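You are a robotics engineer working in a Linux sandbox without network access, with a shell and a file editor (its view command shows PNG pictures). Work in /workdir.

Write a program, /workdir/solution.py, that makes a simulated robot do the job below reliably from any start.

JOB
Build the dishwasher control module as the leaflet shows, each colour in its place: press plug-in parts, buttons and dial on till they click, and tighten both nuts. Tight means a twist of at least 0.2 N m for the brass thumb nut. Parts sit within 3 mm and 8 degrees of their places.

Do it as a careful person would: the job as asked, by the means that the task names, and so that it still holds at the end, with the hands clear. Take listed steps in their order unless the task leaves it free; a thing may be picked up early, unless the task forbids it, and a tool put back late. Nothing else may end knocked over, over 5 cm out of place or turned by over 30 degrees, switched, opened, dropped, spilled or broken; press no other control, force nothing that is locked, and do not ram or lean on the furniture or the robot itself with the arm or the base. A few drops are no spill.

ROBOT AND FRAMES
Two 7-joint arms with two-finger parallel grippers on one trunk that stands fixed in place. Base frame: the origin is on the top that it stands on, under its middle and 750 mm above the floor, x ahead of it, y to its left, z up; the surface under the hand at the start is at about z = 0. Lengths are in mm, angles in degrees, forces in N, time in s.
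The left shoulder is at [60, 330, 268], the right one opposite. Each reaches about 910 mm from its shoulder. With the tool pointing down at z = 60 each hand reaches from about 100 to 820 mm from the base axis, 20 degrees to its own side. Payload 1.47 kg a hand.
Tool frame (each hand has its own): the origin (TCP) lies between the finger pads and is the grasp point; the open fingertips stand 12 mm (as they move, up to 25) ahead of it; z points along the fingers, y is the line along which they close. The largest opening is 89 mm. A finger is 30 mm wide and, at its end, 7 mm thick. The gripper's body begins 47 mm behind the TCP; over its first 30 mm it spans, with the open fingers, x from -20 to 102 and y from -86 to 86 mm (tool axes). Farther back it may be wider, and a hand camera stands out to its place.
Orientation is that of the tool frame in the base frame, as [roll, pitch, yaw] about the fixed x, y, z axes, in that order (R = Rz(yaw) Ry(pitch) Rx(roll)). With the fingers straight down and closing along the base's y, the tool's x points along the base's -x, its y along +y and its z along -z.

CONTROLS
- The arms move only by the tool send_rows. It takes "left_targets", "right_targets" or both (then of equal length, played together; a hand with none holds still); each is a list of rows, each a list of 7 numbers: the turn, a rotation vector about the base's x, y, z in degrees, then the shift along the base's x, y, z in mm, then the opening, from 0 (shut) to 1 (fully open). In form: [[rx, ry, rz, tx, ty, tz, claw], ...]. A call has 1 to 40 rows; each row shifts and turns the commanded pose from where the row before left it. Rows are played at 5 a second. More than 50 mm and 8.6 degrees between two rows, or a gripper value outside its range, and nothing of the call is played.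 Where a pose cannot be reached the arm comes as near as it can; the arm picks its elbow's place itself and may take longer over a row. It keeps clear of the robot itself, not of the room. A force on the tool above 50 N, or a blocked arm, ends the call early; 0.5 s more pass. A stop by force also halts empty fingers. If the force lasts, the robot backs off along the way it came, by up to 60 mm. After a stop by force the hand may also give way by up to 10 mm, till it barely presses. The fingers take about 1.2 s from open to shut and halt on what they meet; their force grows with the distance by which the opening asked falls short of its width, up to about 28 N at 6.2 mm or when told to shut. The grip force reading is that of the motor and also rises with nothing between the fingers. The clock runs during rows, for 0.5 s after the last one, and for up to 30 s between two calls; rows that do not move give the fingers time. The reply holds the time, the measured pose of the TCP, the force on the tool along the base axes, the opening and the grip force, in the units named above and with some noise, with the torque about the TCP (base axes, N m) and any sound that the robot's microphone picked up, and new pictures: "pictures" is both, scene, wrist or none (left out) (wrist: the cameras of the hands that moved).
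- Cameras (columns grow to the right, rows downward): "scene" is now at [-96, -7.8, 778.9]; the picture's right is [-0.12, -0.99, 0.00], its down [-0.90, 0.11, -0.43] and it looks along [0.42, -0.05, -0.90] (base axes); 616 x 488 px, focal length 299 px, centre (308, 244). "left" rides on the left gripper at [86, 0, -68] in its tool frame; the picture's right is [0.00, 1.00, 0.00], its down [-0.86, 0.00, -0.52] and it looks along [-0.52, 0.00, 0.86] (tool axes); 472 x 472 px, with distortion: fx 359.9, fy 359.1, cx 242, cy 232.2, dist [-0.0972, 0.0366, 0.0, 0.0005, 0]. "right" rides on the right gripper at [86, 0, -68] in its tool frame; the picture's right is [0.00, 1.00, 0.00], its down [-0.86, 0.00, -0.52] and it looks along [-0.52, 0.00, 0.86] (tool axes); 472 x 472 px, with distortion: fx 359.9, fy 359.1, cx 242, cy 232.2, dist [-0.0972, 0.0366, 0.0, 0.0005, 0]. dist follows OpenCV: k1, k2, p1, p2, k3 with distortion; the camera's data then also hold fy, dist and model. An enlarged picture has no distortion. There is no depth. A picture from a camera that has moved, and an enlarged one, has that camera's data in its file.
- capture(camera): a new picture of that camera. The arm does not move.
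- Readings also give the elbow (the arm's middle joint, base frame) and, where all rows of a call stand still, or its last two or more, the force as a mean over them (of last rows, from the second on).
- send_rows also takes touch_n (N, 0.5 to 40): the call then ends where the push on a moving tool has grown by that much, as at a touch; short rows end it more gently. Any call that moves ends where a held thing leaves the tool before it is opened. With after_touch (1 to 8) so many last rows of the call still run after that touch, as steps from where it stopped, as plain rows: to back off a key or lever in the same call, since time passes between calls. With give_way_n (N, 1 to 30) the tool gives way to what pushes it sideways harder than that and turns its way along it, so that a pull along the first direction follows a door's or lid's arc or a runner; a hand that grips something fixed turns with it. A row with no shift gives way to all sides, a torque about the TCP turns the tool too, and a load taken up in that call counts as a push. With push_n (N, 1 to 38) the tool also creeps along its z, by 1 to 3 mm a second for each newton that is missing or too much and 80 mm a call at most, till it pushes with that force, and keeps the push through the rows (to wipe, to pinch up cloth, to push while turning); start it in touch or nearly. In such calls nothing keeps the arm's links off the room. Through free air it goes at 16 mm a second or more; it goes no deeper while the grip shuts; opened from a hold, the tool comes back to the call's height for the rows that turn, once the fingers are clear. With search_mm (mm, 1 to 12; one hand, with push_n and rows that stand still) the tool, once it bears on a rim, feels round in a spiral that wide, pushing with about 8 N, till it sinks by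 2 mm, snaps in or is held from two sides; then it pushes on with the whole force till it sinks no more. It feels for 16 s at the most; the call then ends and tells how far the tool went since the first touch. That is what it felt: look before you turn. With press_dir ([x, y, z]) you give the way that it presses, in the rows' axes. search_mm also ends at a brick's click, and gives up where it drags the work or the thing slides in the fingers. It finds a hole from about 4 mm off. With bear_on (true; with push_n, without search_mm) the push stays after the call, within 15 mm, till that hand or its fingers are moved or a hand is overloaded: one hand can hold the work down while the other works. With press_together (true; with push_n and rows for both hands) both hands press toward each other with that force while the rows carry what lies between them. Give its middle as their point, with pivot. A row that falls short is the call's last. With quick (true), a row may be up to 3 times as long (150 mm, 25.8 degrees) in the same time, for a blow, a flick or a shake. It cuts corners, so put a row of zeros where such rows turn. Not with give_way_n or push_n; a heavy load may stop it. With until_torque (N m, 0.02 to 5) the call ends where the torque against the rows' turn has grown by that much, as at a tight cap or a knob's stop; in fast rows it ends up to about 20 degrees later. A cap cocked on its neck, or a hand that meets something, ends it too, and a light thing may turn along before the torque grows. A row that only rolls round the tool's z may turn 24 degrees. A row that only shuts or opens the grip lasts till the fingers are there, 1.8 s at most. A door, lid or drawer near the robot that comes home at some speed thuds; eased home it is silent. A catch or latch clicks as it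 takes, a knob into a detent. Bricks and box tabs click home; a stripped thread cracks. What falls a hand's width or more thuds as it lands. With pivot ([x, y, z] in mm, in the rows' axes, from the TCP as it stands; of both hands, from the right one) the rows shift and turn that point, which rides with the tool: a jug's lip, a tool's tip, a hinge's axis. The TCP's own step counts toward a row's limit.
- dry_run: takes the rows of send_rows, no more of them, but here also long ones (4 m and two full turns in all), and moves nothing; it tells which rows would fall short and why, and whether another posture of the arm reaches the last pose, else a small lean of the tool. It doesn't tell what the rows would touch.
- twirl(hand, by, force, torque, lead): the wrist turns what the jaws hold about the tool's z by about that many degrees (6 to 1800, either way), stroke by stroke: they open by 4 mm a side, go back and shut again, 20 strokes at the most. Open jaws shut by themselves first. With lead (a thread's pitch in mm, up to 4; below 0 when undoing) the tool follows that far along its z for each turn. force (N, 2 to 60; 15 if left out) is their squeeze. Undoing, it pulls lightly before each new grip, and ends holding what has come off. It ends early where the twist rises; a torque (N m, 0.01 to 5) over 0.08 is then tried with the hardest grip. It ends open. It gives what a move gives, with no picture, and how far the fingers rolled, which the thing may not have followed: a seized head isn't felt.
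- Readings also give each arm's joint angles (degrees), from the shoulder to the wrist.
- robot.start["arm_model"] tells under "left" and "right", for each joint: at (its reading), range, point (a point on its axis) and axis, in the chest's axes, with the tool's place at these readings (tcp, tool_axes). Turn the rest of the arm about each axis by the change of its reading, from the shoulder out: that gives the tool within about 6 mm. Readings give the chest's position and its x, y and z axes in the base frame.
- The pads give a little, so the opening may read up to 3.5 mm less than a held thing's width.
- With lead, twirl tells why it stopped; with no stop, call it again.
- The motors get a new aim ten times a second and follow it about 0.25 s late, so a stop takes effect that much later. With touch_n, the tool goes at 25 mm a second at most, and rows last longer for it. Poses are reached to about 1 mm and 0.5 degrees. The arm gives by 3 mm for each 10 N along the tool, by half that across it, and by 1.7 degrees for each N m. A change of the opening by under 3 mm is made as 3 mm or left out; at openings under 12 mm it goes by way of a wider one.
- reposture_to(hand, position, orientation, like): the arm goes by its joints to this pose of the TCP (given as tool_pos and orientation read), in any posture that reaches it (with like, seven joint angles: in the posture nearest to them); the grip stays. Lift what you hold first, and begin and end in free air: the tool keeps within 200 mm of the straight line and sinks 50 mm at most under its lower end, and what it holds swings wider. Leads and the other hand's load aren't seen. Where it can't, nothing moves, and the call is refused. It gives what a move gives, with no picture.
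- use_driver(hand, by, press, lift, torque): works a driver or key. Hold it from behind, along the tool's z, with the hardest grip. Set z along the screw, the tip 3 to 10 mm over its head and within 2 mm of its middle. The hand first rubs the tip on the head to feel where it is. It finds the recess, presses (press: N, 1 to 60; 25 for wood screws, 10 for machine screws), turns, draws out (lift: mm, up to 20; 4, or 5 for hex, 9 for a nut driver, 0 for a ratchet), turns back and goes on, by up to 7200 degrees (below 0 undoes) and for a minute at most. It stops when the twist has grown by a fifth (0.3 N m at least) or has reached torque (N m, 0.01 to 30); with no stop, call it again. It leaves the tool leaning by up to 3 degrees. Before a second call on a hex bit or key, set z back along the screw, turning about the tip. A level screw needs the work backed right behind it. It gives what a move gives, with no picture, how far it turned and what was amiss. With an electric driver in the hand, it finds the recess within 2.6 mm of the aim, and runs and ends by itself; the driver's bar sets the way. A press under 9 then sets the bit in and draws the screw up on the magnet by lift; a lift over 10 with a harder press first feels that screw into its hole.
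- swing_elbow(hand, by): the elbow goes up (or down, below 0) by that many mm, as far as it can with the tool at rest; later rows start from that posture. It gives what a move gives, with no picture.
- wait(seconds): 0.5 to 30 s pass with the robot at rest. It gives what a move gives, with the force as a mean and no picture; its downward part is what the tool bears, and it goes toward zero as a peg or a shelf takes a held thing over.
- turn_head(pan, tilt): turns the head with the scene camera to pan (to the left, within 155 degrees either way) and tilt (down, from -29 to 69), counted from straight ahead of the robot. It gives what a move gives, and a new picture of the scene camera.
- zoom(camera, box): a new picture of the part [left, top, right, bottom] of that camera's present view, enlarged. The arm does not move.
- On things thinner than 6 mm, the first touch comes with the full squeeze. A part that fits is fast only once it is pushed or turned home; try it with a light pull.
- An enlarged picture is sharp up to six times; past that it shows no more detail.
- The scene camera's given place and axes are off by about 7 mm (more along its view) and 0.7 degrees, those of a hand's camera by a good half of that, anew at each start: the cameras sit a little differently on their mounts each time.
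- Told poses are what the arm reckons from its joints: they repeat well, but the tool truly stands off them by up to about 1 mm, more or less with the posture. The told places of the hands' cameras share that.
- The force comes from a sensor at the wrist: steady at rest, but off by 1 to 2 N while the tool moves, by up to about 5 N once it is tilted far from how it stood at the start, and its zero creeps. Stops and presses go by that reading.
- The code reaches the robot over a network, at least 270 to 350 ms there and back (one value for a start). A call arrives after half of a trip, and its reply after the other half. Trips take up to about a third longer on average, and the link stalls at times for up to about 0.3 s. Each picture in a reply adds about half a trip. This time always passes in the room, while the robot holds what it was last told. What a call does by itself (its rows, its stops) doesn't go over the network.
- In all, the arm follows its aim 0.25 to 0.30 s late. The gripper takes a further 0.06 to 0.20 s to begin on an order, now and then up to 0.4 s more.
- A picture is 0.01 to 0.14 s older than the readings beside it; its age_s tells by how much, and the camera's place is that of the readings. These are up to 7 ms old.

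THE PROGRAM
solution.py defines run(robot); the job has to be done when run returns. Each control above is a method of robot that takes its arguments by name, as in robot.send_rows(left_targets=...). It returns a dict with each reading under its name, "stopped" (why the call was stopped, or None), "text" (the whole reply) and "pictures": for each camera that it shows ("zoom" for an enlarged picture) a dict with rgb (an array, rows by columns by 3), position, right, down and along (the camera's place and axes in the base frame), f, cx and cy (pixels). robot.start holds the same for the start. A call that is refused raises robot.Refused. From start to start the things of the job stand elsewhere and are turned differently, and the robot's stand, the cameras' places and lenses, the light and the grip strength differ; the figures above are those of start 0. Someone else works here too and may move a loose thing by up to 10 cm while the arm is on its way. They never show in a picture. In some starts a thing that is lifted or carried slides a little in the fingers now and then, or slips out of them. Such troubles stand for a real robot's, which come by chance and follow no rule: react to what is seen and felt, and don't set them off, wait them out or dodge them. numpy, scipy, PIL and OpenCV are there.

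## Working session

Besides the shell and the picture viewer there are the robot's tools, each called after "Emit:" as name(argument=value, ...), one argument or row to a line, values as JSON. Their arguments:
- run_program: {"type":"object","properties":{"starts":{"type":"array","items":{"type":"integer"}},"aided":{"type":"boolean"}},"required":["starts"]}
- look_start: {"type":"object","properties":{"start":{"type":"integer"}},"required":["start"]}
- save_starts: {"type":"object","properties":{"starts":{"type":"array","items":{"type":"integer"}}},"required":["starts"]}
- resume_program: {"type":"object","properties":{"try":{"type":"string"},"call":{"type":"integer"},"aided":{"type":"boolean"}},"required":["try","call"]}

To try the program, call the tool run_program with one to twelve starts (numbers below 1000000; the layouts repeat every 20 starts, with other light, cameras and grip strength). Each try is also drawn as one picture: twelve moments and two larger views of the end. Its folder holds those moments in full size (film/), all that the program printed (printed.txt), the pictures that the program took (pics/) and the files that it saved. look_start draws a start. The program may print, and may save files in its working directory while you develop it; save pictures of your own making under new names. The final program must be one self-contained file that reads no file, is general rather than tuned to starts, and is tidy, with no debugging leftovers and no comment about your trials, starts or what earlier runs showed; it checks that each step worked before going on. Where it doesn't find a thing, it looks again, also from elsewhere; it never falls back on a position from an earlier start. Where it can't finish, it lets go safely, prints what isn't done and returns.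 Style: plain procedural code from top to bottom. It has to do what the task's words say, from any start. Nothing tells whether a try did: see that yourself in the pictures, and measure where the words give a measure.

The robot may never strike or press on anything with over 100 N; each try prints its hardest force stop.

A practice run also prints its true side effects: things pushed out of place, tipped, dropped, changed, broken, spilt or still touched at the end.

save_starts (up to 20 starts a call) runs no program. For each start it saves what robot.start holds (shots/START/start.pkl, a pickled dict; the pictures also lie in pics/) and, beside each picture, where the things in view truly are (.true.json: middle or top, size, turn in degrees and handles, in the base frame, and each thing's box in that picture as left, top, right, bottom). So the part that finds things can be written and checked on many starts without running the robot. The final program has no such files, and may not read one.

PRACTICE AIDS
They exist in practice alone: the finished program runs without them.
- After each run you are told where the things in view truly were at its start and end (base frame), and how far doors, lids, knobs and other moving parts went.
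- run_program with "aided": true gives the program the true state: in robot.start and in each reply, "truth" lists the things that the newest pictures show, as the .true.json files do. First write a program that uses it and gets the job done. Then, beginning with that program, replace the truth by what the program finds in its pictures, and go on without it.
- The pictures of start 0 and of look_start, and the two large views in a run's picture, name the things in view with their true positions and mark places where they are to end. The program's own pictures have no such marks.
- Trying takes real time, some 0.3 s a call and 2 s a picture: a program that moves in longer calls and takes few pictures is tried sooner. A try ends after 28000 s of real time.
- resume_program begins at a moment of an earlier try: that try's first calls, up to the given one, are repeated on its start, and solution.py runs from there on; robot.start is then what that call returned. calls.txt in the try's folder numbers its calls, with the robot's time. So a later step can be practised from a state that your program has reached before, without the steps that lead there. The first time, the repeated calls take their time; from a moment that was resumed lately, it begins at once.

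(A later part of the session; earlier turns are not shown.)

View /workdir/dev/s1.png

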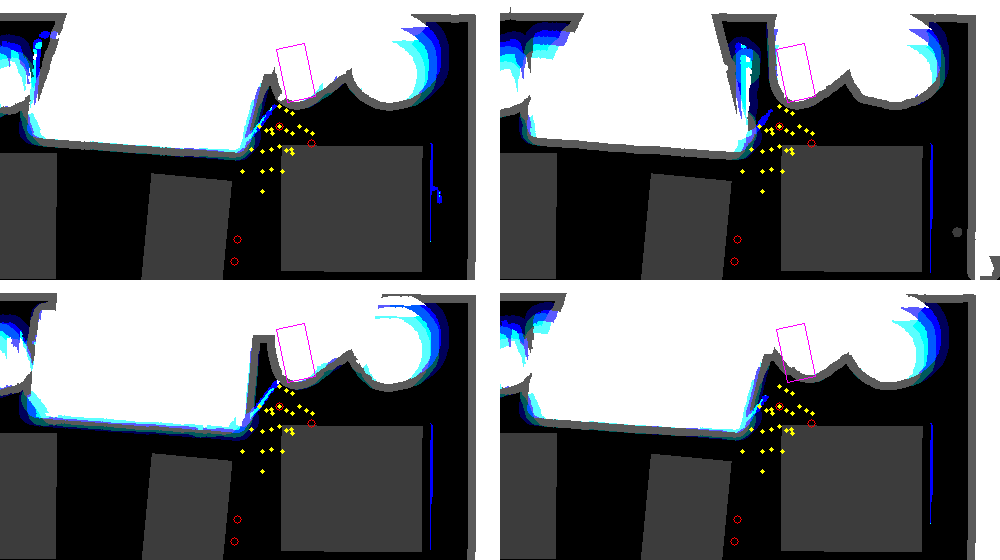

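```bash
cd /workdir; wc -l dev/sol/*; cat dev/ed.py; cat dev/sol/a_model.py
```

```text
   276 dev/sol/a_model.py
   258 dev/sol/b_vision.py
   314 dev/sol/c_search.py
   181 dev/sol/d_reach.py
   196 dev/sol/e_move.py
   200 dev/sol/f_stock.py
   283 dev/sol/g_handle.py
   255 dev/sol/h_fit.py
    83 dev/sol/i_run.py
   139 dev/sol/z_debug.py
  2185 total
def sub(f,a,b):
    import glob
    f=glob.glob('/workdir/dev/sol/'+f+'_*')[0]
    s=open(f).read(); assert s.count(a)==1,(f,s.count(a),a); open(f,'w').write(s.replace(a,b))
def redef(f,name,new):
    import glob,re
    f=glob.glob('/workdir/dev/sol/'+f+'_*')[0]
    s=open(f).read(); m=re.search(r'^def '+name+r'\(.*?(?=\n\n\n|\n?\Z)',s,re.S|re.M); assert m,name
    open(f,'w').write(s[:m.start()]+new.strip('\n')+s[m.end():])
"""Builds the dishwasher control module in the order of its leaflet.

Things are found with the hand cameras by fitting their edges. Lengths are in mm, angles in
degrees, and a pose is a 4 x 4 matrix in the base frame.
"""
from collections import Counter
from functools import lru_cache
from itertools import islice, product

import cv2
import numpy as np
from scipy.spatial.transform import Rotation


# ---------------------------------------------------------------------------------------------
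# The kit
# ---------------------------------------------------------------------------------------------

def box(x, y, width, depth, low, high):
    """An upright block; with low equal to high, a flat rectangular mark."""
    return x, y, width, depth, low, high, False


def disc(x, y, radius, low, high):
    """An upright cylinder; with low equal to high, a flat round mark."""
    return x, y, 2 * radius, 2 * radius, low, high, True


# Small parts about their middles. "marked" is the end (1 top, -1 bottom) that bears a mark or a
# hole, "bare" is how much of the lower end the fingers leave free.
PARTS = {
    "relay": dict(size=(20, 16, 22), marked=1, bare=8, solids=[box(0, 0, 19.7, 15.7, -10.8, 10.8)]),
    "fuse": dict(size=(12, 12, 18), marked=0, bare=8,
                 solids=[disc(0, 0, 6, -7.6, 8.3), disc(0, 0, 6, -6, -6), disc(0, 0, 5, -9, -7.6),
                         disc(0, 0, 3, 9.2, 9.2)]),
    "buzzer": dict(size=(18, 18, 17), marked=1, bare=8, solids=[disc(0, 0, 9, -8.2, 8.2)]),
    "display": dict(size=(46, 20, 22), marked=0, bare=8,
                    solids=[box(0, 0, 45.7, 19.7, -10.8, 10.8), box(0, 0, 42, 16, 11, 11)]),
    "plug": dict(size=(14, 12, 18), marked=1, bare=8, solids=[box(0, 0, 13.8, 11.8, -8.9, 8.9)]),
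    "nut": dict(size=(26, 26, 15), marked=0, bare=3,
                solids=[disc(0, 0, 12.7, -2.5, 6.7), disc(0, 0, 3.2, 7.5, 7.5), disc(0, 0, 8, -7.5, -2.5)]),
    "cap": dict(size=(18, 18, 13), marked=-1, bare=3, solids=[disc(0, 0, 9, -6.2, 5.8)]),
    "dial": dict(size=(28, 28, 18), marked=-1, bare=3, solids=[disc(0, 0, 13.8, -8.7, 8.2)]),
}

# The leaflet's steps: a part's name, and where its foot is to stand in the housing's frame.
PLUG_INS = [("relay", -72, 42, 22), ("relay", -38, 42, 22), ("relay", -4, 42, 22),
            ("fuse", -76, 0, 22), ("fuse", -46, 0, 22), ("buzzer", 48, 0, 22), ("display", 42, -42, 22),
            ("white plug", 32, 42, 22), ("blue plug", 58, 42, 22), ("yellow plug", 84, 42, 22)]
NUTS = [("nut", -108, 10, 50), ("nut", 108, 10, 50)]
KNOBS = [("blue cap", -90, -42, 50.5), ("white cap", -62, -42, 50.5), ("red cap", -34, -42, 50.5),
         ("green cap", -6, -42, 50.5), ("dial", 92, -42, 50.5)]
STEPS = [("board", 0, 0, 18), *PLUG_INS, ("fascia", 0, 0, 24), *NUTS, *KNOBS]

# Colour ranges: hue (degrees), saturation, brightness (0 to 255).
COLOURS = {
    "relay": ((10, 42), (.45, 1), (70, 255)), "fuse": ((-12, 26), (.35, 1), (35, 255)),
    "buzzer": ((-180, 180), (0, .5), (0, 105)), "display": ((-180, 180), (0, .3), (95, 255)),
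    "nut": ((25, 62), (.3, 1), (50, 255)), "dial": ((-180, 180), (0, .35), (45, 255)),
    "white": ((-180, 180), (0, .28), (106, 255)), "blue": ((-165, -115), (.4, 1), (50, 255)),
    "yellow": ((44, 75), (.45, 1), (80, 255)), "red": ((-18, 14), (.55, 1), (60, 255)),
    "green": ((95, 170), (.35, 1), (45, 255)),
}


def socket(name, x, y):
    width, depth, _ = PARTS[name.split()[-1]]["size"]
    is_round = width == depth
    return [(x, y, width + 5.4 + .6 * is_round, depth + 5.4 + .6 * is_round, 2, 10, is_round)]


# Large things about the middles of their undersides. Those that are carried have a "grip": where
# the fingertips go, with the heading of the camera beside them and the width between them.
STUDS = [(x, y) for _, x, y, _ in NUTS]
STEMS = [(x, y) for _, x, y, _ in KNOBS]
STUD_SOLIDS = [disc(x, y, 7, 6, 18) for x, y in STUDS] + [disc(x, y, 3, 18, 58) for x, y in STUDS]
LARGE = {
    "housing": dict(size=(280, 160), solids=(
        [box(0, 0, 280, 160, 0, 6)]
        + [box(0, y, 264, 2.8, 6, 24) for y in (-70.6, 70.6)]
        + [box(x, 0, 2.8, 144, 6, 24) for x in (-130.6, 130.6)]
        + [box(0, y, 200, 4, 6, 18) for y in (-42, 0, 42)] + STUD_SOLIDS)),
    "board": dict(size=(240, 120), grip=(0, 0, 10), heading=90, width=34, solids=(
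        [box(0, 0, 240, 120, 0, 2), box(0, 0, 34, 20, 2, 25), box(0, 0, 18, 28, 2, 21)]
        + [solid for name, x, y, _ in PLUG_INS for solid in socket(name, x, y)]
        + [disc(x, y, 3.5, 2, 2) for x, y in STUDS] + [disc(80, y, 3.5, 2, 12) for y in (6, -8)]
        + [box(x, y, 12, 12, 2, 6.7) for x, y in STEMS] + [disc(x, y, 5, 6.7, 31.5) for x, y in STEMS]
        + [disc(x, y, 3, 31.5, 42 if x > 0 else 39) for x, y in STEMS])),
    "fascia": dict(size=(264, 144), grip=(0, 8, 29), heading=0, width=12, solids=(
        [box(0, 0, 264, 144, 0, 26), box(0, 8, 95.5, 11.6, 34, 41), box(42, -42, 44, 18, 26, 26)]
        + [disc(x, y, 3.5, 26, 26) for x, y in STUDS] + [disc(x, y, 6.4, 26, 26) for x, y in STEMS])),
    "tray": dict(size=(280, 250), solids=(
        [box(0, 0, 280, 250, 0, 8)]
        + [box(0, y, 280, 5, 8, 11) for y in (-122.5, 122.5)]
        + [box(x, 0, 5, 250, 8, 11) for x in (-137.5, 137.5)])),
}
TRAY_TOP = 8
TRAY_RIM = 11
THREAD_PITCH = 1.0
THREAD_LENGTH = 6.0

# ---------------------------------------------------------------------------------------------
# The robot, and what the program knows as it goes
# ---------------------------------------------------------------------------------------------

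HANDS = ("left", "right")
FULL_OPENING = 88.7
CAMERA_PLACE = np.array([86.4, 0, -67.5])
CAMERA_AXES = np.array([[0, 1, 0], [-.857, 0, -.5153], [-.5153, 0, .857]]).T

STATE = {}


class Setback(Exception):
    """A step went wrong in a way that looking again and retrying may mend."""


# ---------------------------------------------------------------------------------------------
# Geometry
# ---------------------------------------------------------------------------------------------

UP = np.array([0, 0, 1.])


def turn(axis, angle):
    pose = np.eye(4)
    pose[:3, :3] = Rotation.from_euler(axis, angle, degrees=True).as_matrix()
    return pose


def shift(x, y, z):
    pose = np.eye(4)
    pose[:3, 3] = x, y, z
    return pose


def inverse(pose):
    return np.linalg.inv(pose)


def carry(pose, points):
    return np.asarray(points, float) @ pose[:3, :3].T + pose[:3, 3]


def nudged(pose, step, axes):
    """The pose shifted by step[:3] and turned about its own origin by step[3:], along these axes."""
    moved = pose.copy()
    moved[:3, :3] = Rotation.from_rotvec(axes @ step[3:], degrees=True).as_matrix() @ pose[:3, :3]
    moved[:3, 3] += axes @ step[:3]
    return moved


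def wrap(angle):
    return (angle + 180) % 360 - 180


def heading(vector):
    return np.degrees(np.arctan2(vector[1], vector[0]))


def lean_of(pose):
    """The angle between a thing's own z and the vertical."""
    return np.degrees(np.arccos(np.clip(pose[2, 2], -1, 1)))


def raised(pose, height):
    return shift(0, 0, height) @ pose


def turn_between(pose, goal):
    """The rotation vector that turns a pose into the goal, or rows of them."""
    rotation = goal[..., :3, :3] @ np.swapaxes(pose[..., :3, :3], -1, -2)
    return Rotation.from_matrix(rotation).as_rotvec(degrees=True)


def laid_flat(pose, z):
    return shift(*pose[:2, 3], z) @ turn("z", heading(pose[:3, 0]))


def apart(pose, other):
    return np.linalg.norm(pose[:3, 3] - other[:3, 3])


def alike(pose, other, distance, angle):
    return apart(pose, other) < distance and np.linalg.norm(turn_between(pose, other)) < angle


def pointing(azimuth, tilt=0):
    """The tool's attitude: fingers down, camera toward the azimuth, camera side raised by the tilt."""
    return turn("z", azimuth) @ turn("y", -tilt) @ turn("x", 180)


def azimuth_of(tool):
    return heading(tool[:3, 1]) + 90


def tilt_of(tool):
    return np.degrees(np.arctan2(tool[2, 0], -tool[2, 2]))


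def tip_length(opening):
    """How far the fingertips stand ahead of the TCP."""
    return 25.4 - 9.5 * ((opening - 18) / 70.7) ** 2


def spec_of(name):
    """What is known of a kind of thing; the "unit" is the housing with all that has been fitted."""
    if name == "unit":
        return STATE["built"]
    return LARGE[name] if name in LARGE else PARTS[name.split()[-1]]


def is_small(name):
    return name.split()[-1] in PARTS


def is_round(name):
    return spec_of(name)["solids"][0][6]


def extent(name, pose, direction):
    """How long a small part is in this direction."""
    size, along = spec_of(name)["size"], np.abs(np.asarray(direction) @ pose[:3, :3])
    return size[0] * np.hypot(*along[:2]) + size[2] * along[2] if is_round(name) else along @ size


def make_shape(solids, spacing):
    """Points and tangents along all edges of the solids."""
    points, tangents = [], []
    for x, y, width, depth, low, high, rounded in solids:
        ends = []
        corners = [(x + a * width / 2, y + b * depth / 2) for a, b in ((-1, -1), (1, -1), (1, 1), (-1, 1))]
        for z in {low, high}:
            if rounded:
                angles = np.linspace(0, 2 * np.pi, max(8, int(np.pi * width / spacing)), endpoint=False)
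                cos, sin = np.cos(angles), np.sin(angles)
                points += list(np.c_[x + width / 2 * cos, y + width / 2 * sin, z + 0 * cos])
                tangents += list(np.c_[-sin, cos, 0 * cos])
            else:
                ends += [((*corners[k - 1], z), (*corners[k], z)) for k in range(4)]
        if not rounded:
            ends += [((*corner, low), (*corner, high)) for corner in corners]
        for start, end in np.array(ends, float):
            length = np.linalg.norm(end - start)
            count = int(length / spacing) if length > 4.5 else 0
            points += [start + (end - start) * (k + 1) / (count + 1) for k in range(count)]
            tangents += [(end - start) / max(length, 1)] * count
    return dict(solids=np.array(solids, float), points=np.array(points), tangents=np.array(tangents),
                spacing=spacing)


def shape_of(name):
    spec = spec_of(name)
    if "shape" not in spec:
        spec["shape"] = make_shape(spec["solids"], 1.5 if is_small(name) else 5)
    return spec["shape"]


def hidden(points, eye, solids):
    """Which of the points the solids hide from the eye."""
    solids = solids[solids[:, 5] > solids[:, 4]]
    ray = (eye - points)[:, None] + 1e-9
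    middle = np.c_[solids[:, :2], (solids[:, 4] + solids[:, 5]) / 2]
    half = np.c_[solids[:, 2:4], solids[:, 5] - solids[:, 4]] / 2 - .1
    offset = points[:, None] - middle
    first, second = (-half - offset) / ray, (half - offset) / ray
    enter, leave = np.minimum(first, second).max(2), np.maximum(first, second).min(2)
    a = (ray[..., :2] ** 2).sum(2)
    b = (ray[..., :2] * offset[..., :2]).sum(2)
    root = np.sqrt(np.maximum(b * b - a * ((offset[..., :2] ** 2).sum(2) - half[:, 0] ** 2), 0))
    rounded = solids[:, 6] > 0
    enter = np.where(rounded, np.maximum(enter, (-b - root) / a), enter)
    leave = np.where(rounded, np.minimum(leave, (-b + root) / a), leave)
    return (leave > np.maximum(enter, 0)).any(1)
```

```bash
cd /workdir; cat dev/sol/d_reach.py
```

```text
# ---------------------------------------------------------------------------------------------
# Choosing poses that the arms reach and that have room
# ---------------------------------------------------------------------------------------------

ELBOW_SIDES = np.array([0, 60, -60, 120, -120, 180, -180, 230, -230])
JOINT_MARGINS = np.array([25, 20, 30, 12, 30, 20, 25])
HALF_TURNS = np.array([180, 0, 180, 0, 0, 0, 0])
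HOVER = 85
CLUTTER_HEIGHT = 280
BARRED = 100


def shoulder_of(hand):
    return carry(STATE["chest"], STATE["arms"][hand]["point"][0])


def joints_of(hand):
    return np.array(STATE["reading"][hand + "_joint angles"], float)


def arm_frames(hand, joints):
    """For rows of joint angles: the tool's poses, and the joints' places and axes."""
    model, frames, places, axes = STATE["arms"][hand], np.tile(STATE["chest"], (len(joints), 1, 1)), [], []
    for point, axis, angles in zip(model["point"], model["axis"], (joints - model["at"]).T):
        places.append(frames[:, :3] @ np.r_[point, 1])
        axes.append(frames[:, :3, :3] @ axis)
        step = np.tile(np.eye(4), (len(joints), 1, 1))
        step[:, :3, :3] = Rotation.from_rotvec(np.outer(angles, axis), degrees=True).as_matrix()
        step[:, :3, 3] = point - step[:, :3, :3] @ point
        frames = frames @ step
    tool = shift(*model["tcp"])
    tool[:3, :3] = np.transpose(model["tool_axes"])
    return frames @ tool, np.stack(places, 1), np.stack(axes, 1)


def wrist_offsets(hand, tools):
    return tools[:, :3, 3] - 200 * tools[:, :3, 2] - shoulder_of(hand)


def solve_arm(hand, tools, joints, sides=None):
    """Joint angles for these tool poses, with the elbow so far to the side, and what each falls short by."""
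    across = np.cross((0, 0, 1), wrist_offsets(hand, tools))
    across /= np.linalg.norm(across, axis=1, keepdims=True)
    for _ in range(30):
        now, places, axes = arm_frames(hand, joints)
        side = ((places[:, 3] - shoulder_of(hand)) * across).sum(1)
        sides = side if sides is None else sides
        miss = np.c_[(tools - now)[:, :3, 3], 200 * np.radians(turn_between(now, tools)), .3 * (sides - side)]
        swing = np.cross(axes, places[:, 3:4] - places) @ across[:, :, None] * (np.arange(7) < 3)[:, None]
        slopes = np.concatenate([np.cross(axes, now[:, None, :3, 3] - places), 200 * axes, .3 * swing], 2)
        normal = slopes @ slopes.transpose(0, 2, 1) + 50 * np.eye(7)
        step = np.degrees(np.linalg.solve(normal, slopes @ miss[..., None]))[..., 0]
        joints = joints + step * 15 / np.maximum(np.abs(step).max(1, keepdims=True), 15)
    return joints, np.linalg.norm(miss[:, :6], axis=1)


def untwisted(joints):
    """For rows of joint angles, those that give the same posture with the upper arm twisted less."""
    return wrap(np.where(np.abs(wrap(joints[:, 2:3])) > 120, joints * (1, -1, 1, 1, 1, 1, 1) + HALF_TURNS, joints))


def room_maps(leaving=None):
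    """The heights of what the hands keep clear of: as they are, and with a close and a wide margin."""
    things = [thing for thing in STATE["things"] + STATE["trays"] if thing is not leaving]
    if STATE["unit"] is not None and STATE["unit"] is not leaving:
        things.append(dict(name="unit", pose=STATE["unit"]))
    heights = height_map(things)
    for place, radius, top in [(np.zeros(2), 35, 800)] + [(shoulder_of(hand), 60, 330) for hand in HANDS]:
        heights[distances_from(place) < 66] = 20
        heights[distances_from(place) < radius] = top
    return dict(heights=heights, close=grown(heights, 2), wide=grown(heights, 10) + 4)


def block_points(low, high, spacing):
    lines = [np.linspace(a, b, int(np.ceil(abs(b - a) / spacing)) + 1) for a, b in zip(low, high)]
    return np.stack(np.meshgrid(*lines), -1).reshape(-1, 3)


@lru_cache
def hand_points(width, gap):
    """Points through the fingers, as they open from this width by the gap a side, and through the rest."""
    inner, outer, tip = width / 2, width / 2 + gap, tip_length(width)
    sections = (0, 15, 7), (10, 15, 7), (20, 15, 9), (4.5, 7, 10), (9, 7, 13), (20, 7, 15)
    finger = np.vstack([block_points((-half, inner, tip - back), (half, outer + thickness, tip - back), 4)
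                        for back, half, thickness in sections])
    wrist = block_points((-55, -55, -150), (55, 55, -78), 16)
    body = [block_points((-20, -outer - 30, -77), (20, outer + 30, tip - 34), 16),
            block_points((20, -22, -95), (110, 22, -50), 16), wrist[np.hypot(*wrist[:, :2].T) < 58]]
    return np.vstack([finger, finger * (1, -1, 1)]), np.vstack(body)


def crowding(room, points, heights="wide"):
    """The cost of having these points, or each row of them, where they are."""
    cells, levels = cells_of(points), np.searchsorted(CLUTTER_LEVELS[1:], points[..., 2] - 8)
    intrusion = (STATE["clutter"][(levels, *cells)] * (points[..., 2] < CLUTTER_HEIGHT)).max(-1)
    intrusion = np.maximum(intrusion - 10 * (heights == "close"), 0)
    return BARRED * (points[..., 2] < room[heights][cells]).any(-1) + np.minimum(intrusion ** 2 / 8, 50 + intrusion / 4)


def hand_crowding(room, tool, width, gap):
    fingers, body = hand_points(round(width), gap)
    return max(crowding(room, carry(tool, fingers), "close"), crowding(room, carry(tool, body)))


def link_points(places):
    """Points round the lower forearm and the wrist, for rows of joint places."""
    middles = [places[:, 5] + share * (places[:, end] - places[:, 5]) for end, share in product((3, 6), (0, .2, .4))]
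    around = np.array([(40, 0, -20), (-40, 0, -20), (0, 40, -20), (0, -40, -20), (0, 0, -55)])
    return (np.stack(middles, 1)[:, :, None] + around).reshape(len(places), -1, 3)


def postures(hand, tools, room, hover):
    """For each tool pose, the cost of the best posture for it and for hovering over it, and the latter."""
    model, count = STATE["arms"][hand], len(ELBOW_SIDES)
    sense, (lowest, highest) = model["axis"][0][2], np.transpose(model["range"])
    bearings = heading(wrist_offsets(hand, tools).T)
    joints = np.repeat([(sense * bearing, -25, 0, 140, 0, 60, sense * wrap(bearing - azimuth_of(tool)))
                        for bearing, tool in zip(bearings, tools)], count, 0)
    sides = np.tile(ELBOW_SIDES, len(tools))
    costs = np.abs(sides) / 60
    for lift in (0, hover):
        joints, short = solve_arm(hand, raised(np.repeat(tools, count, 0), lift), joints, sides)
        if lift == 0:
            joints = untwisted(joints)
            costs += np.maximum(np.abs(joints[:, 4]) - 100, 0) / 2 + np.maximum(np.abs(joints[:, 2]) - 60, 0) / 5
            costs += crowding(room, link_points(arm_frames(hand, joints)[1]))
        margins = np.minimum(joints - lowest, highest - joints)
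        costs += (np.maximum(JOINT_MARGINS - margins, 0) ** 2).sum(1) / 80 + BARRED * (margins.min(1) < 2) + 10 * short
    costs += np.abs(joints - joints_of(hand)).sum(1) / 150
    best = costs.reshape(-1, count).argmin(1) + count * np.arange(len(tools))
    return costs[best], joints[best]


def column_cost(hand, tool):
    """The cost of having a hand near the robot's columns, where the arms move badly or not at all."""
    places = carry(tool, [(0, 0, -100), CAMERA_PLACE, (0, 0, -250)])[:, :2]
    own, other = [np.linalg.norm(places - shoulder_of(side)[:2], axis=1)
                  for side in sorted(HANDS, key=lambda side: side != hand)]
    return (max(0, 230 - own[0]) + max(0, 205 - other[0], 225 - other[2]) + max(0, 150 - other[1])) / 3


def failure_cost(hand, tool):
    """The cost of a pose that is like those at which this hand has failed before."""
    return sum(15 * np.exp(-np.hypot(*(pose - tool)[:2, 3]) / 40) for who, pose in STATE["failures"]
               if who == hand and alike(tool, pose, 200, 20))


def keeps_off_itself(hand, tool):
    """Whether the robot takes a pose near its own columns; it can be asked while the other hand is parked."""
    if any(who == hand and alike(tool, pose, 8, 6) for who, pose in STATE["refusals"]):
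        return False
    places = carry(tool, [(0, 0, 0), (0, 0, -200)])
    if STATE["out"] - {hand} or min(np.hypot(*(places - shoulder_of(side)).T[:2]).min() for side in HANDS) > 240:
        return True
    for pose in (tool, raised(tool, HOVER)):
        row = [*turn_between(tool_pose(hand), pose), *(pose - tool_pose(hand))[:3, 3], STATE["claw"][hand]]
        if "no clear posture" in call("dry_run", **{hand + "_targets": [list(map(float, row))]})["text"]:
            STATE["refusals"].append((hand, tool))
            return False
    return True


def cheapest(hand, options, room, best=None):
    """Of options with a tool pose, a width, a gap and a cost, the one that costs least all told."""
    best, rated = best or dict(cost=BARRED), []
    for option in options:
        if option["cost"] >= best["cost"]:
            continue
        tool = option["tool"]
        stretch = max(0, np.linalg.norm(wrist_offsets(hand, tool[None])) - 620) / 8
        tightness = column_cost(hand, tool) + hand_crowding(room, tool, option["width"], option["gap"])
        rated.append(dict(option, hand=hand, cost=option["cost"] + failure_cost(hand, tool) + stretch + tightness))
    rated.sort(key=lambda option: option["cost"])
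    while rated and rated[0]["cost"] < best["cost"] - 2:
        batch, rated = rated[:24], rated[24:]
        costs, joints = postures(hand, np.array([option["tool"] for option in batch]), room, HOVER)
        costs += [option["cost"] for option in batch]
        for index in np.argsort(costs):
            if costs[index] < best["cost"] and keeps_off_itself(hand, batch[index]["tool"]):
                best = dict(batch[index], cost=costs[index], joints=joints[index])
    return best
```

```bash
cd /workdir; cat dev/sol/e_move.py dev/sol/f_stock.py
```

```text
# ---------------------------------------------------------------------------------------------
# Moving and taking pictures
# ---------------------------------------------------------------------------------------------

OPEN_LEVEL, OPEN_FRONT = 320, 290
TRAVEL_LEVELS = 110, 150, 200, 260, OPEN_LEVEL, 400
SHELF_FRONT, SHELF_UNDERSIDE = 470, 635


def call(control, **arguments):
    """Uses one of the robot's controls, and notes the readings, a click, and a thing that got away."""
    reply = getattr(STATE["robot"], control)(**arguments)
    if "left_tool_pos" in reply:
        STATE["reading"] = reply
    STATE["clicked"] |= "snap" in str(reply.get("heard"))
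    load = STATE["load"]
    if load and ("left the tool" in str(reply.get("stopped")) or opening_of(load["hand"]) < load["width"] / 2):
        STATE["load"] = None
        STATE["fallen"][load["name"]] = tool_pose(load["hand"]) @ load["hold"]
        STATE["stale"] = True
        if not is_small(load["name"]):
            STATE["things"] = []
        raise Setback(f"the {load['name']} slipped out of the fingers")
    return reply


def play(hand, rows, **options):
    rows = [[*map(float, row), STATE["claw"][hand]] for row in rows]
    return call("send_rows", **{hand + "_targets": rows}, **options)


def set_jaws(hand, opening):
    STATE["claw"][hand] = float(min(opening / FULL_OPENING, 1))
    play(hand, np.zeros((1, 6)))


def push(hand, force, rows=8):
    """Presses along the fingers, giving way to the sides."""
    play(hand, np.zeros((rows, 6)), push_n=force, give_way_n=1)


def glide(hand, goal, step=40, **options):
    """Moves the tool along a straight line; tells whether it got there."""
    now = tool_pose(hand)
    move = np.r_[turn_between(now, goal), (goal - now)[:3, 3]]
    count = min(39, int(max(np.linalg.norm(move[:3]) / 8, np.linalg.norm(move[3:]) / step)) + 1)
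    reply = play(hand, [move / count] * count + [np.zeros(6)], **options)
    return not reply["stopped"] and alike(tool_pose(hand), goal, 3, 3)


def back_off(hand, goal, trouble):
    """Notes that a hand failed to get to a goal, and takes it up and away."""
    STATE["failures"].append((hand, goal))
    lift(hand, 50)
    raise Setback(f"the {hand} hand {trouble}")


def go(hand, goal, step=40):
    if not glide(hand, goal, step):
        back_off(hand, goal, "didn't get where it was sent")


def lift(hand, height):
    glide(hand, raised(tool_pose(hand), height), 25)


def swept_points(hand):
    """Points through a hand and what it holds, in the tool's frame."""
    points, load = list(hand_points(round(opening_of(hand)), 0)), STATE["load"]
    if load and load["hand"] == hand:
        points.append(carry(load["hold"], shape_of(load["name"])["points"]))
    return np.vstack(points)


def route_is_clear(hand, stops, room):
    """Whether the arm and its load pass clear of all, the wall shelf too, as the joints run from stop to stop."""
    joints = np.vstack([np.linspace(start, end, 16) for start, end in zip(stops, stops[1:])])
    (tools, places, _), points = arm_frames(hand, joints), swept_points(hand)
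    wrists = tools[:, :3, 3] - 250 * tools[:, :3, 2]
    places = np.concatenate([places, wrists[:, None]], 1)
    if ((places[..., 0] + 45 > SHELF_FRONT) & (places[..., 2] + 60 > SHELF_UNDERSIDE)).any():
        return False
    costs = np.array([crowding(room, carry(raised(tool, -20), points)) for tool in tools])
    sinks = tools[:, 2, 3].min() < tools[[0, -1], 2, 3].min() - 48
    return not sinks and costs.max() < BARRED and costs.max() <= max(costs[0], costs[-1]) + 4


def at_level(pose, level):
    return raised(pose, max(0, level - pose[2, 3]))


def drawn_back(pose):
    """The pose brought back to where nothing tall stands."""
    return shift(min(0, OPEN_FRONT - pose[0, 3]), 0, 0) @ pose


def draw_back(hand):
    glide(hand, at_level(tool_pose(hand), OPEN_LEVEL))
    glide(hand, drawn_back(tool_pose(hand)))


def routes(hand, goal, joints, last_resort):
    """Routes to a goal as poses and joint angles: clear ones from low to high, at last any over everything."""
    room, doubtful = room_maps(), []
    for level, via in product(TRAVEL_LEVELS, (None, "middle", "home", "back")):
        poses, seeds = [at_level(tool_pose(hand), level), at_level(goal, level)], [joints_of(hand), joints]
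        if via == "middle":
            seeds.insert(1, np.mean(seeds, 0))
            poses.insert(1, arm_frames(hand, seeds[1][None])[0][0])
            poses[1][:3, 3] = (poses[0] + poses[2])[:3, 3] / 2
        if via == "home":
            poses.insert(1, shift(*shoulder_of(hand)[:2] * (1, .5) + (260, 0), level) @ pointing(0))
            seeds.insert(1, postures(hand, poses[1][None], room, 0)[1][0])
        if via == "back":
            poses.insert(1, drawn_back(poses[1]))
            seeds.insert(1, joints)
        stops, short = solve_arm(hand, np.array(poses), np.array(seeds))
        stops[1:] = untwisted(stops[1:])
        poses = np.where(short[:, None, None] < 2, poses, arm_frames(hand, stops)[0])
        if short.max() < 50 and route_is_clear(hand, stops, room):
            yield poses, stops
        elif last_resort and level == OPEN_LEVEL and (not STATE["load"] or is_small(STATE["load"]["name"])):
            doubtful.append((poses, stops))
    yield from reversed(doubtful)


def follow(hand, poses, stops):
    """Rises to the first pose of a route and goes on by the joints; tells whether the robot took it."""
    if poses[0][2, 3] > tool_pose(hand)[2, 3] + 3:
        lift(hand, poses[0][2, 3] - tool_pose(hand)[2, 3])
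    for pose, joints in zip(poses[1:], stops[1:]):
        angles = Rotation.from_matrix(pose[:3, :3]).as_euler("xyz", degrees=True)
        try:
            reply = call("reposture_to", hand=hand, position=pose[:3, 3].tolist(), orientation=angles.tolist(),
                         like=joints.tolist())
        except STATE["robot"].Refused:
            return False
        if reply["stopped"]:
            back_off(hand, poses[-1], "was stopped on its way")
    return True


def travel(hand, goal, joints):
    """Takes the tool through free air to a goal, in this posture and no higher than it has to."""
    clear_the_way(hand)
    STATE["out"] |= {hand}
    near = alike(tool_pose(hand), goal, 30, 25) and np.abs(joints - joints_of(hand)).max() < 60
    if not near and not any(follow(hand, *route) for route in islice(routes(hand, goal, joints, False), 4)):
        draw_back(hand)
        if not any(follow(hand, *route) for route in islice(routes(hand, goal, joints, True), 7)):
            STATE["failures"].append((hand, goal))
            raise Setback(f"the {hand} hand found no way")
    if not alike(tool_pose(hand), goal, 2, 2):
        go(hand, goal)


def visit(hand, goal):
    """Takes the tool to a pose in free air, in whichever posture suits."""
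    if not alike(tool_pose(hand), goal, 3, 3):
        travel(hand, goal, postures(hand, goal[None], room_maps(), 0)[1][0])


def park(hand):
    side = np.sign(shoulder_of(hand)[1])
    visit(hand, shift(*shoulder_of(hand)[:2] + (170, 330 * side), 340) @ pointing(60 * side))
    STATE["out"] -= {hand}


def clear_the_way(hand):
    """Parks the other hand, if it is out."""
    own, others = STATE["out"] & {hand}, STATE["out"] - {hand}
    STATE["out"] = set()
    try:
        for other in others:
            park(other)
    finally:
        STATE["out"] |= own


def looking_at(point, azimuth, tilt, distance):
    """The tool's pose for a camera that looks at this point."""
    return shift(*point) @ pointing(azimuth, tilt) @ shift(*-CAMERA_PLACE - distance * CAMERA_AXES[:, 2])


def photograph(hand):
    return make_view(hand, call("capture", camera=hand)["pictures"][hand])


def close_up(hand, point, size):
    """An enlarged picture of a square of this size round a point."""
    lens = dict(STATE["lens"][hand], told=tool_pose(hand) @ STATE["lens"][hand]["on_tool"])
    edge = len(lens["rgb"])
    half = np.clip(size / 2 * pixels_per_mm(lens, point), edge / 12, edge / 2)
    middle = project(lens, point).clip(half, edge - half)
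    reply = call("zoom", camera=hand, box=np.r_[middle - half, middle + half].tolist())
    return make_view(hand, reply["pictures"]["zoom"])
# ---------------------------------------------------------------------------------------------
# Taking stock
# ---------------------------------------------------------------------------------------------

STATIONS = {"right": (-600, -380, -160), "left": (60, 270, 500)}
STATION_ROWS = (345, 420, 28), (455, 435, 36)
STATION_SHIFTS = (0, 0), (-45, 60), (40, -60)
WORKING_REACH = 620


def survey():
    """Pictures of the bench from above, from other places each time."""
    dx, dy = STATION_SHIFTS[STATE["surveys"] % len(STATION_SHIFTS)]
    STATE["surveys"] += 1
    views = []
    for hand, stations in STATIONS.items():
        for way, (x, z, tilt) in zip((1, -1), reversed(STATION_ROWS)):
            for y in stations[::way]:
                visit(hand, shift(x + dx, y + dy, z) @ pointing(0, tilt) @ shift(*-CAMERA_PLACE))
                if opening_of(hand) < FULL_OPENING - 5:
                    set_jaws(hand, FULL_OPENING)
                views.append(photograph(hand))
    return views


def unit_close_ups(hand, azimuth):
    """Enlarged pictures of the unit's two ends, with the camera as near to this azimuth as suits the arm."""
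    clear_the_way(hand)
    options = [dict(tool=looking_at(STATE["unit"][:3, 3], azimuth + angle, tilt, 340) @ shift(20, 0, 0),
                    width=FULL_OPENING, gap=0, cost=(abs(angle) + abs(tilt - 15)) / 2)
               for angle, tilt in product(range(-60, 61, 15), (15, 28))]
    plan = cheapest(hand, options, room_maps())
    if plan["cost"] >= BARRED:
        raise Setback("the housing can't be viewed")
    travel(hand, plan["tool"], plan["joints"])
    return [close_up(hand, carry(STATE["unit"], (x, 0, 15)), 200) for x in (-80, 80)]


def calibrate_on_housing(hand):
    """Views the empty housing from three sides, which also tells which way round it stands."""
    outward = heading(STATE["unit"][:3, 3] - shoulder_of(hand))
    views = [view for angle in (-80, 0, 80) for view in unit_close_ups(hand, outward + angle)]
    shape, studs = shape_of("housing"), make_shape(STUD_SOLIDS, 2)
    for span, lift_slack in ((12, 8), (4, 2), (3, 2)):
        fits = [fit_flat(view, shape, STATE["unit"], span, (-1, 0, 1), 1, (9, 9, lift_slack, .5, .5, 5), 8)
                for view in views]
        way = max((0, 180), key=lambda way: sum(fit_quality(match_edges(view, studs, pose @ turn("z", way), 1.5))
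                                                for view, (_, pose) in zip(views, fits)))
        quality = min(quality for quality, _ in fits)
        if quality > .3:
            quality, STATE["unit"] = calibrate(hand, views, shape, [pose @ turn("z", way) for _, pose in fits])
    if quality < .45:
        STATE["mount"][hand] = np.eye(4)
        raise Setback("the housing wasn't seen clearly")


def measure_unit(hand, azimuth):
    """Sets the unit's pose by where its two studs are seen."""
    studs = []
    for view, (x, y) in zip(unit_close_ups(hand, azimuth), STUDS):
        quality, pose = fit_flat(view, shape_of("unit"), STATE["unit"], 6, (-1.5, 0, 1.5))
        if quality < .4:
            STATE["stale"] = True
            raise Setback("the housing isn't where it was")
        studs.append(carry(pose, (x, y, 0)))
    STATE["unit"] = (shift(*np.mean(studs, 0)) @ turn("z", heading(studs[1] - studs[0]))
                     @ shift(*-np.mean(STUDS, 0), 0))


def is_sure(thing):
    return thing.get("quality", 1) >= SURE


def loose_names():
    """The names of the small parts that are still to be fitted."""
    return {step[0] for step in STATE["steps"] if is_small(step[0])}


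def needed_and_known():
    """How many things of each name are still to be fitted, and of how many the places are known for sure."""
    return (Counter(step[0] for step in STATE["steps"]),
            Counter(thing["name"] for thing in STATE["things"] if is_sure(thing)))


def missing_names():
    needed, known = needed_and_known()
    return list(needed - known)


def note(thing):
    """Lists a part that has been made out, unless a clearer one is known in the same place."""
    rivals = [other for other in STATE["things"] if apart(thing["pose"], other["pose"]) < 11]
    if all(other.get("quality", 1) < thing["quality"] for other in rivals):
        for other in rivals:
            forget(other)
        STATE["things"].append(thing)


def forget(thing):
    STATE["things"] = [other for other in STATE["things"] if other is not thing]


def lose_track_of(thing):
    """Forgets a thing, and calls for a new survey unless it was a doubtful find and nothing has fallen."""
    forget(thing)
    STATE["stale"] |= is_sure(thing) or thing["name"] in STATE["fallen"]


def covers_unit(thing):
    return (height_map([thing]) * height_map([dict(name="unit", pose=STATE["unit"])])).any()


def find_on_unit(name):
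    """Looks from two sides for a part that may have fallen onto the unit; sockets can pass for parts there."""
    drop, heights = STATE["fallen"][name][:3, 3], height_map([dict(name="unit", pose=STATE["unit"])])
    hand = min(HANDS, key=lambda hand: abs(np.linalg.norm(STATE["unit"][:3, 3] - shoulder_of(hand)) - 520))
    outward, z = heading(STATE["unit"][:3, 3] - shoulder_of(hand)), np.median(heights[heights > 0]) + 12
    shares = colour_patches(unit_close_ups(hand, outward - 50), name, z) * (heights > 0)
    places = [np.r_[MAP_PLACES[i, j], z] for i, j in peaks_of(shares, 8, .35)]
    sightings = []
    for place in sorted(places, key=lambda place: np.linalg.norm((place - drop)[:2]))[:24]:
        view = close_up(hand, place, 80)
        sightings.append((view, fits_in_any_attitude(view, name, place)))
    unit_close_ups(hand, outward + 50)
    found = []
    for view, fits in sightings:
        other = close_up(hand, fits[0][1][:3, 3], 80) if fits else None
        found += [fit_from_two_sides(view, other, name, pose) for _, pose in fits]
    found = [(quality - .08 * sum(alike(pose, tool, 40, 360) for _, tool in STATE["failures"]), pose)
             for quality, pose in found
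             if quality > .45 and pose[2, 3] - extent(name, pose, UP) / 2 > heights[cells_of(pose[:3, 3])] - 10]
    if found:
        quality, pose = best_of(found, None)
        STATE["things"].append(dict(name=name, pose=pose, quality=quality - .2))


def find_parts(views):
    """Takes a close look at each small outline, the clearest first, until no part is missing."""
    scores = np.maximum(*[blob_scores([view for view in views if view["hand"] == hand]) for hand in HANDS])
    nearest = np.argmin([view["remoteness"] for view in views], 0)
    scores[grown(STATE["clutter"][0] > 60, 52) > 0] = 0
    scores[np.minimum(*[distances_from(shoulder_of(hand)) for hand in HANDS]) > WORKING_REACH] = 0
    scores[grown(height_map(STATE["things"] + [dict(name="unit", pose=STATE["unit"])]), 4) > 0] = 0
    scores[grown(height_map([thing for thing in STATE["things"] if is_small(thing["name"])]), 10) > 0] = 0
    for place in (np.zeros(2), *map(shoulder_of, HANDS)):
        scores[distances_from(place) < 72] = 0
    for least, index in product((2.6, 2, 1.6), reversed(range(len(views)))):
        hand = views[index]["hand"]
        while any(map(is_small, missing_names())) and scores[nearest == index].max(initial=0) > least:
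            place = MAP_PLACES.reshape(-1, 2)[(scores * (nearest == index)).argmax()]
            visit(hand, views[index]["tool"])
            thing = identify(close_up(hand, np.r_[place, 14], 80), place, loose_names(), 8)
            scores[distances_from(place) < (5 if thing else 12)] = 0
            if thing:
                note(thing)
                scores[grown(height_map([thing]), 10 if is_sure(thing) else 0) > 0] = 0


def note_clutter(clutter):
    """Keeps, for each level, how deep each place lies in the clutter or its margin; known things don't count."""
    clutter = clutter & (grown(height_map(list(filter(is_sure, STATE["things"]))), 22) == 0)
    for place in (np.zeros(2), *map(shoulder_of, HANDS)):
        clutter &= distances_from(place) > 150
    STATE["clutter"] = np.array([depth_inside(grown(depth_inside(level) > 10, 26) > 0) for level in clutter])


def take_stock():
    """Finds the housing, the trays, whatever else stands about, and the things that are missing."""
    STATE["stale"] = True
    views = survey()
    unit = find_large("unit", views)
    if not STATE["calibrated"]:
        if unit is None:
            raise Setback("the housing wasn't found")
        STATE["unit"] = laid_flat(unit, 0)
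        for hand in HANDS:
            calibrate_on_housing(hand)
        STATE["calibrated"], STATE["homes"]["unit"] = True, STATE["unit"]
    elif unit is not None:
        STATE["unit"] = laid_flat(unit, 0) @ turn("z", 180 * (unit[:3, 0] @ STATE["unit"][:3, 0] < 0))
    for score, guess in rough_places("tray", views) if len(STATE["trays"]) < 2 else []:
        if score > .45 and not support_under(guess[:3, 3]):
            pose = fit_large("tray", best_view("tray", views, guess), guess, 3)[1]
            STATE["trays"].append(dict(name="tray", pose=pose))
    needed, known = needed_and_known()
    STATE["things"] = [thing for thing in STATE["things"] if is_small(thing["name"]) and is_sure(thing)
                       and known[thing["name"]] <= needed[thing["name"]] and not covers_unit(thing)]
    for name in missing_names():
        pose = None if is_small(name) else find_large(name, views)
        if pose is not None:
            STATE["things"].append(dict(name=name, pose=pose))
            STATE["homes"].setdefault(name, pose)
    covered = height_map(STATE["things"] + STATE["trays"] + [dict(name="unit", pose=STATE["unit"])])
    clutter = clutter_maps(views, grown(covered, 16) > 0)
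    note_clutter(clutter)
    for name in set(filter(is_small, missing_names())) & set(STATE["fallen"]):
        find_on_unit(name)
    find_parts(views)
    note_clutter(clutter)
    STATE["stale"] = False
```

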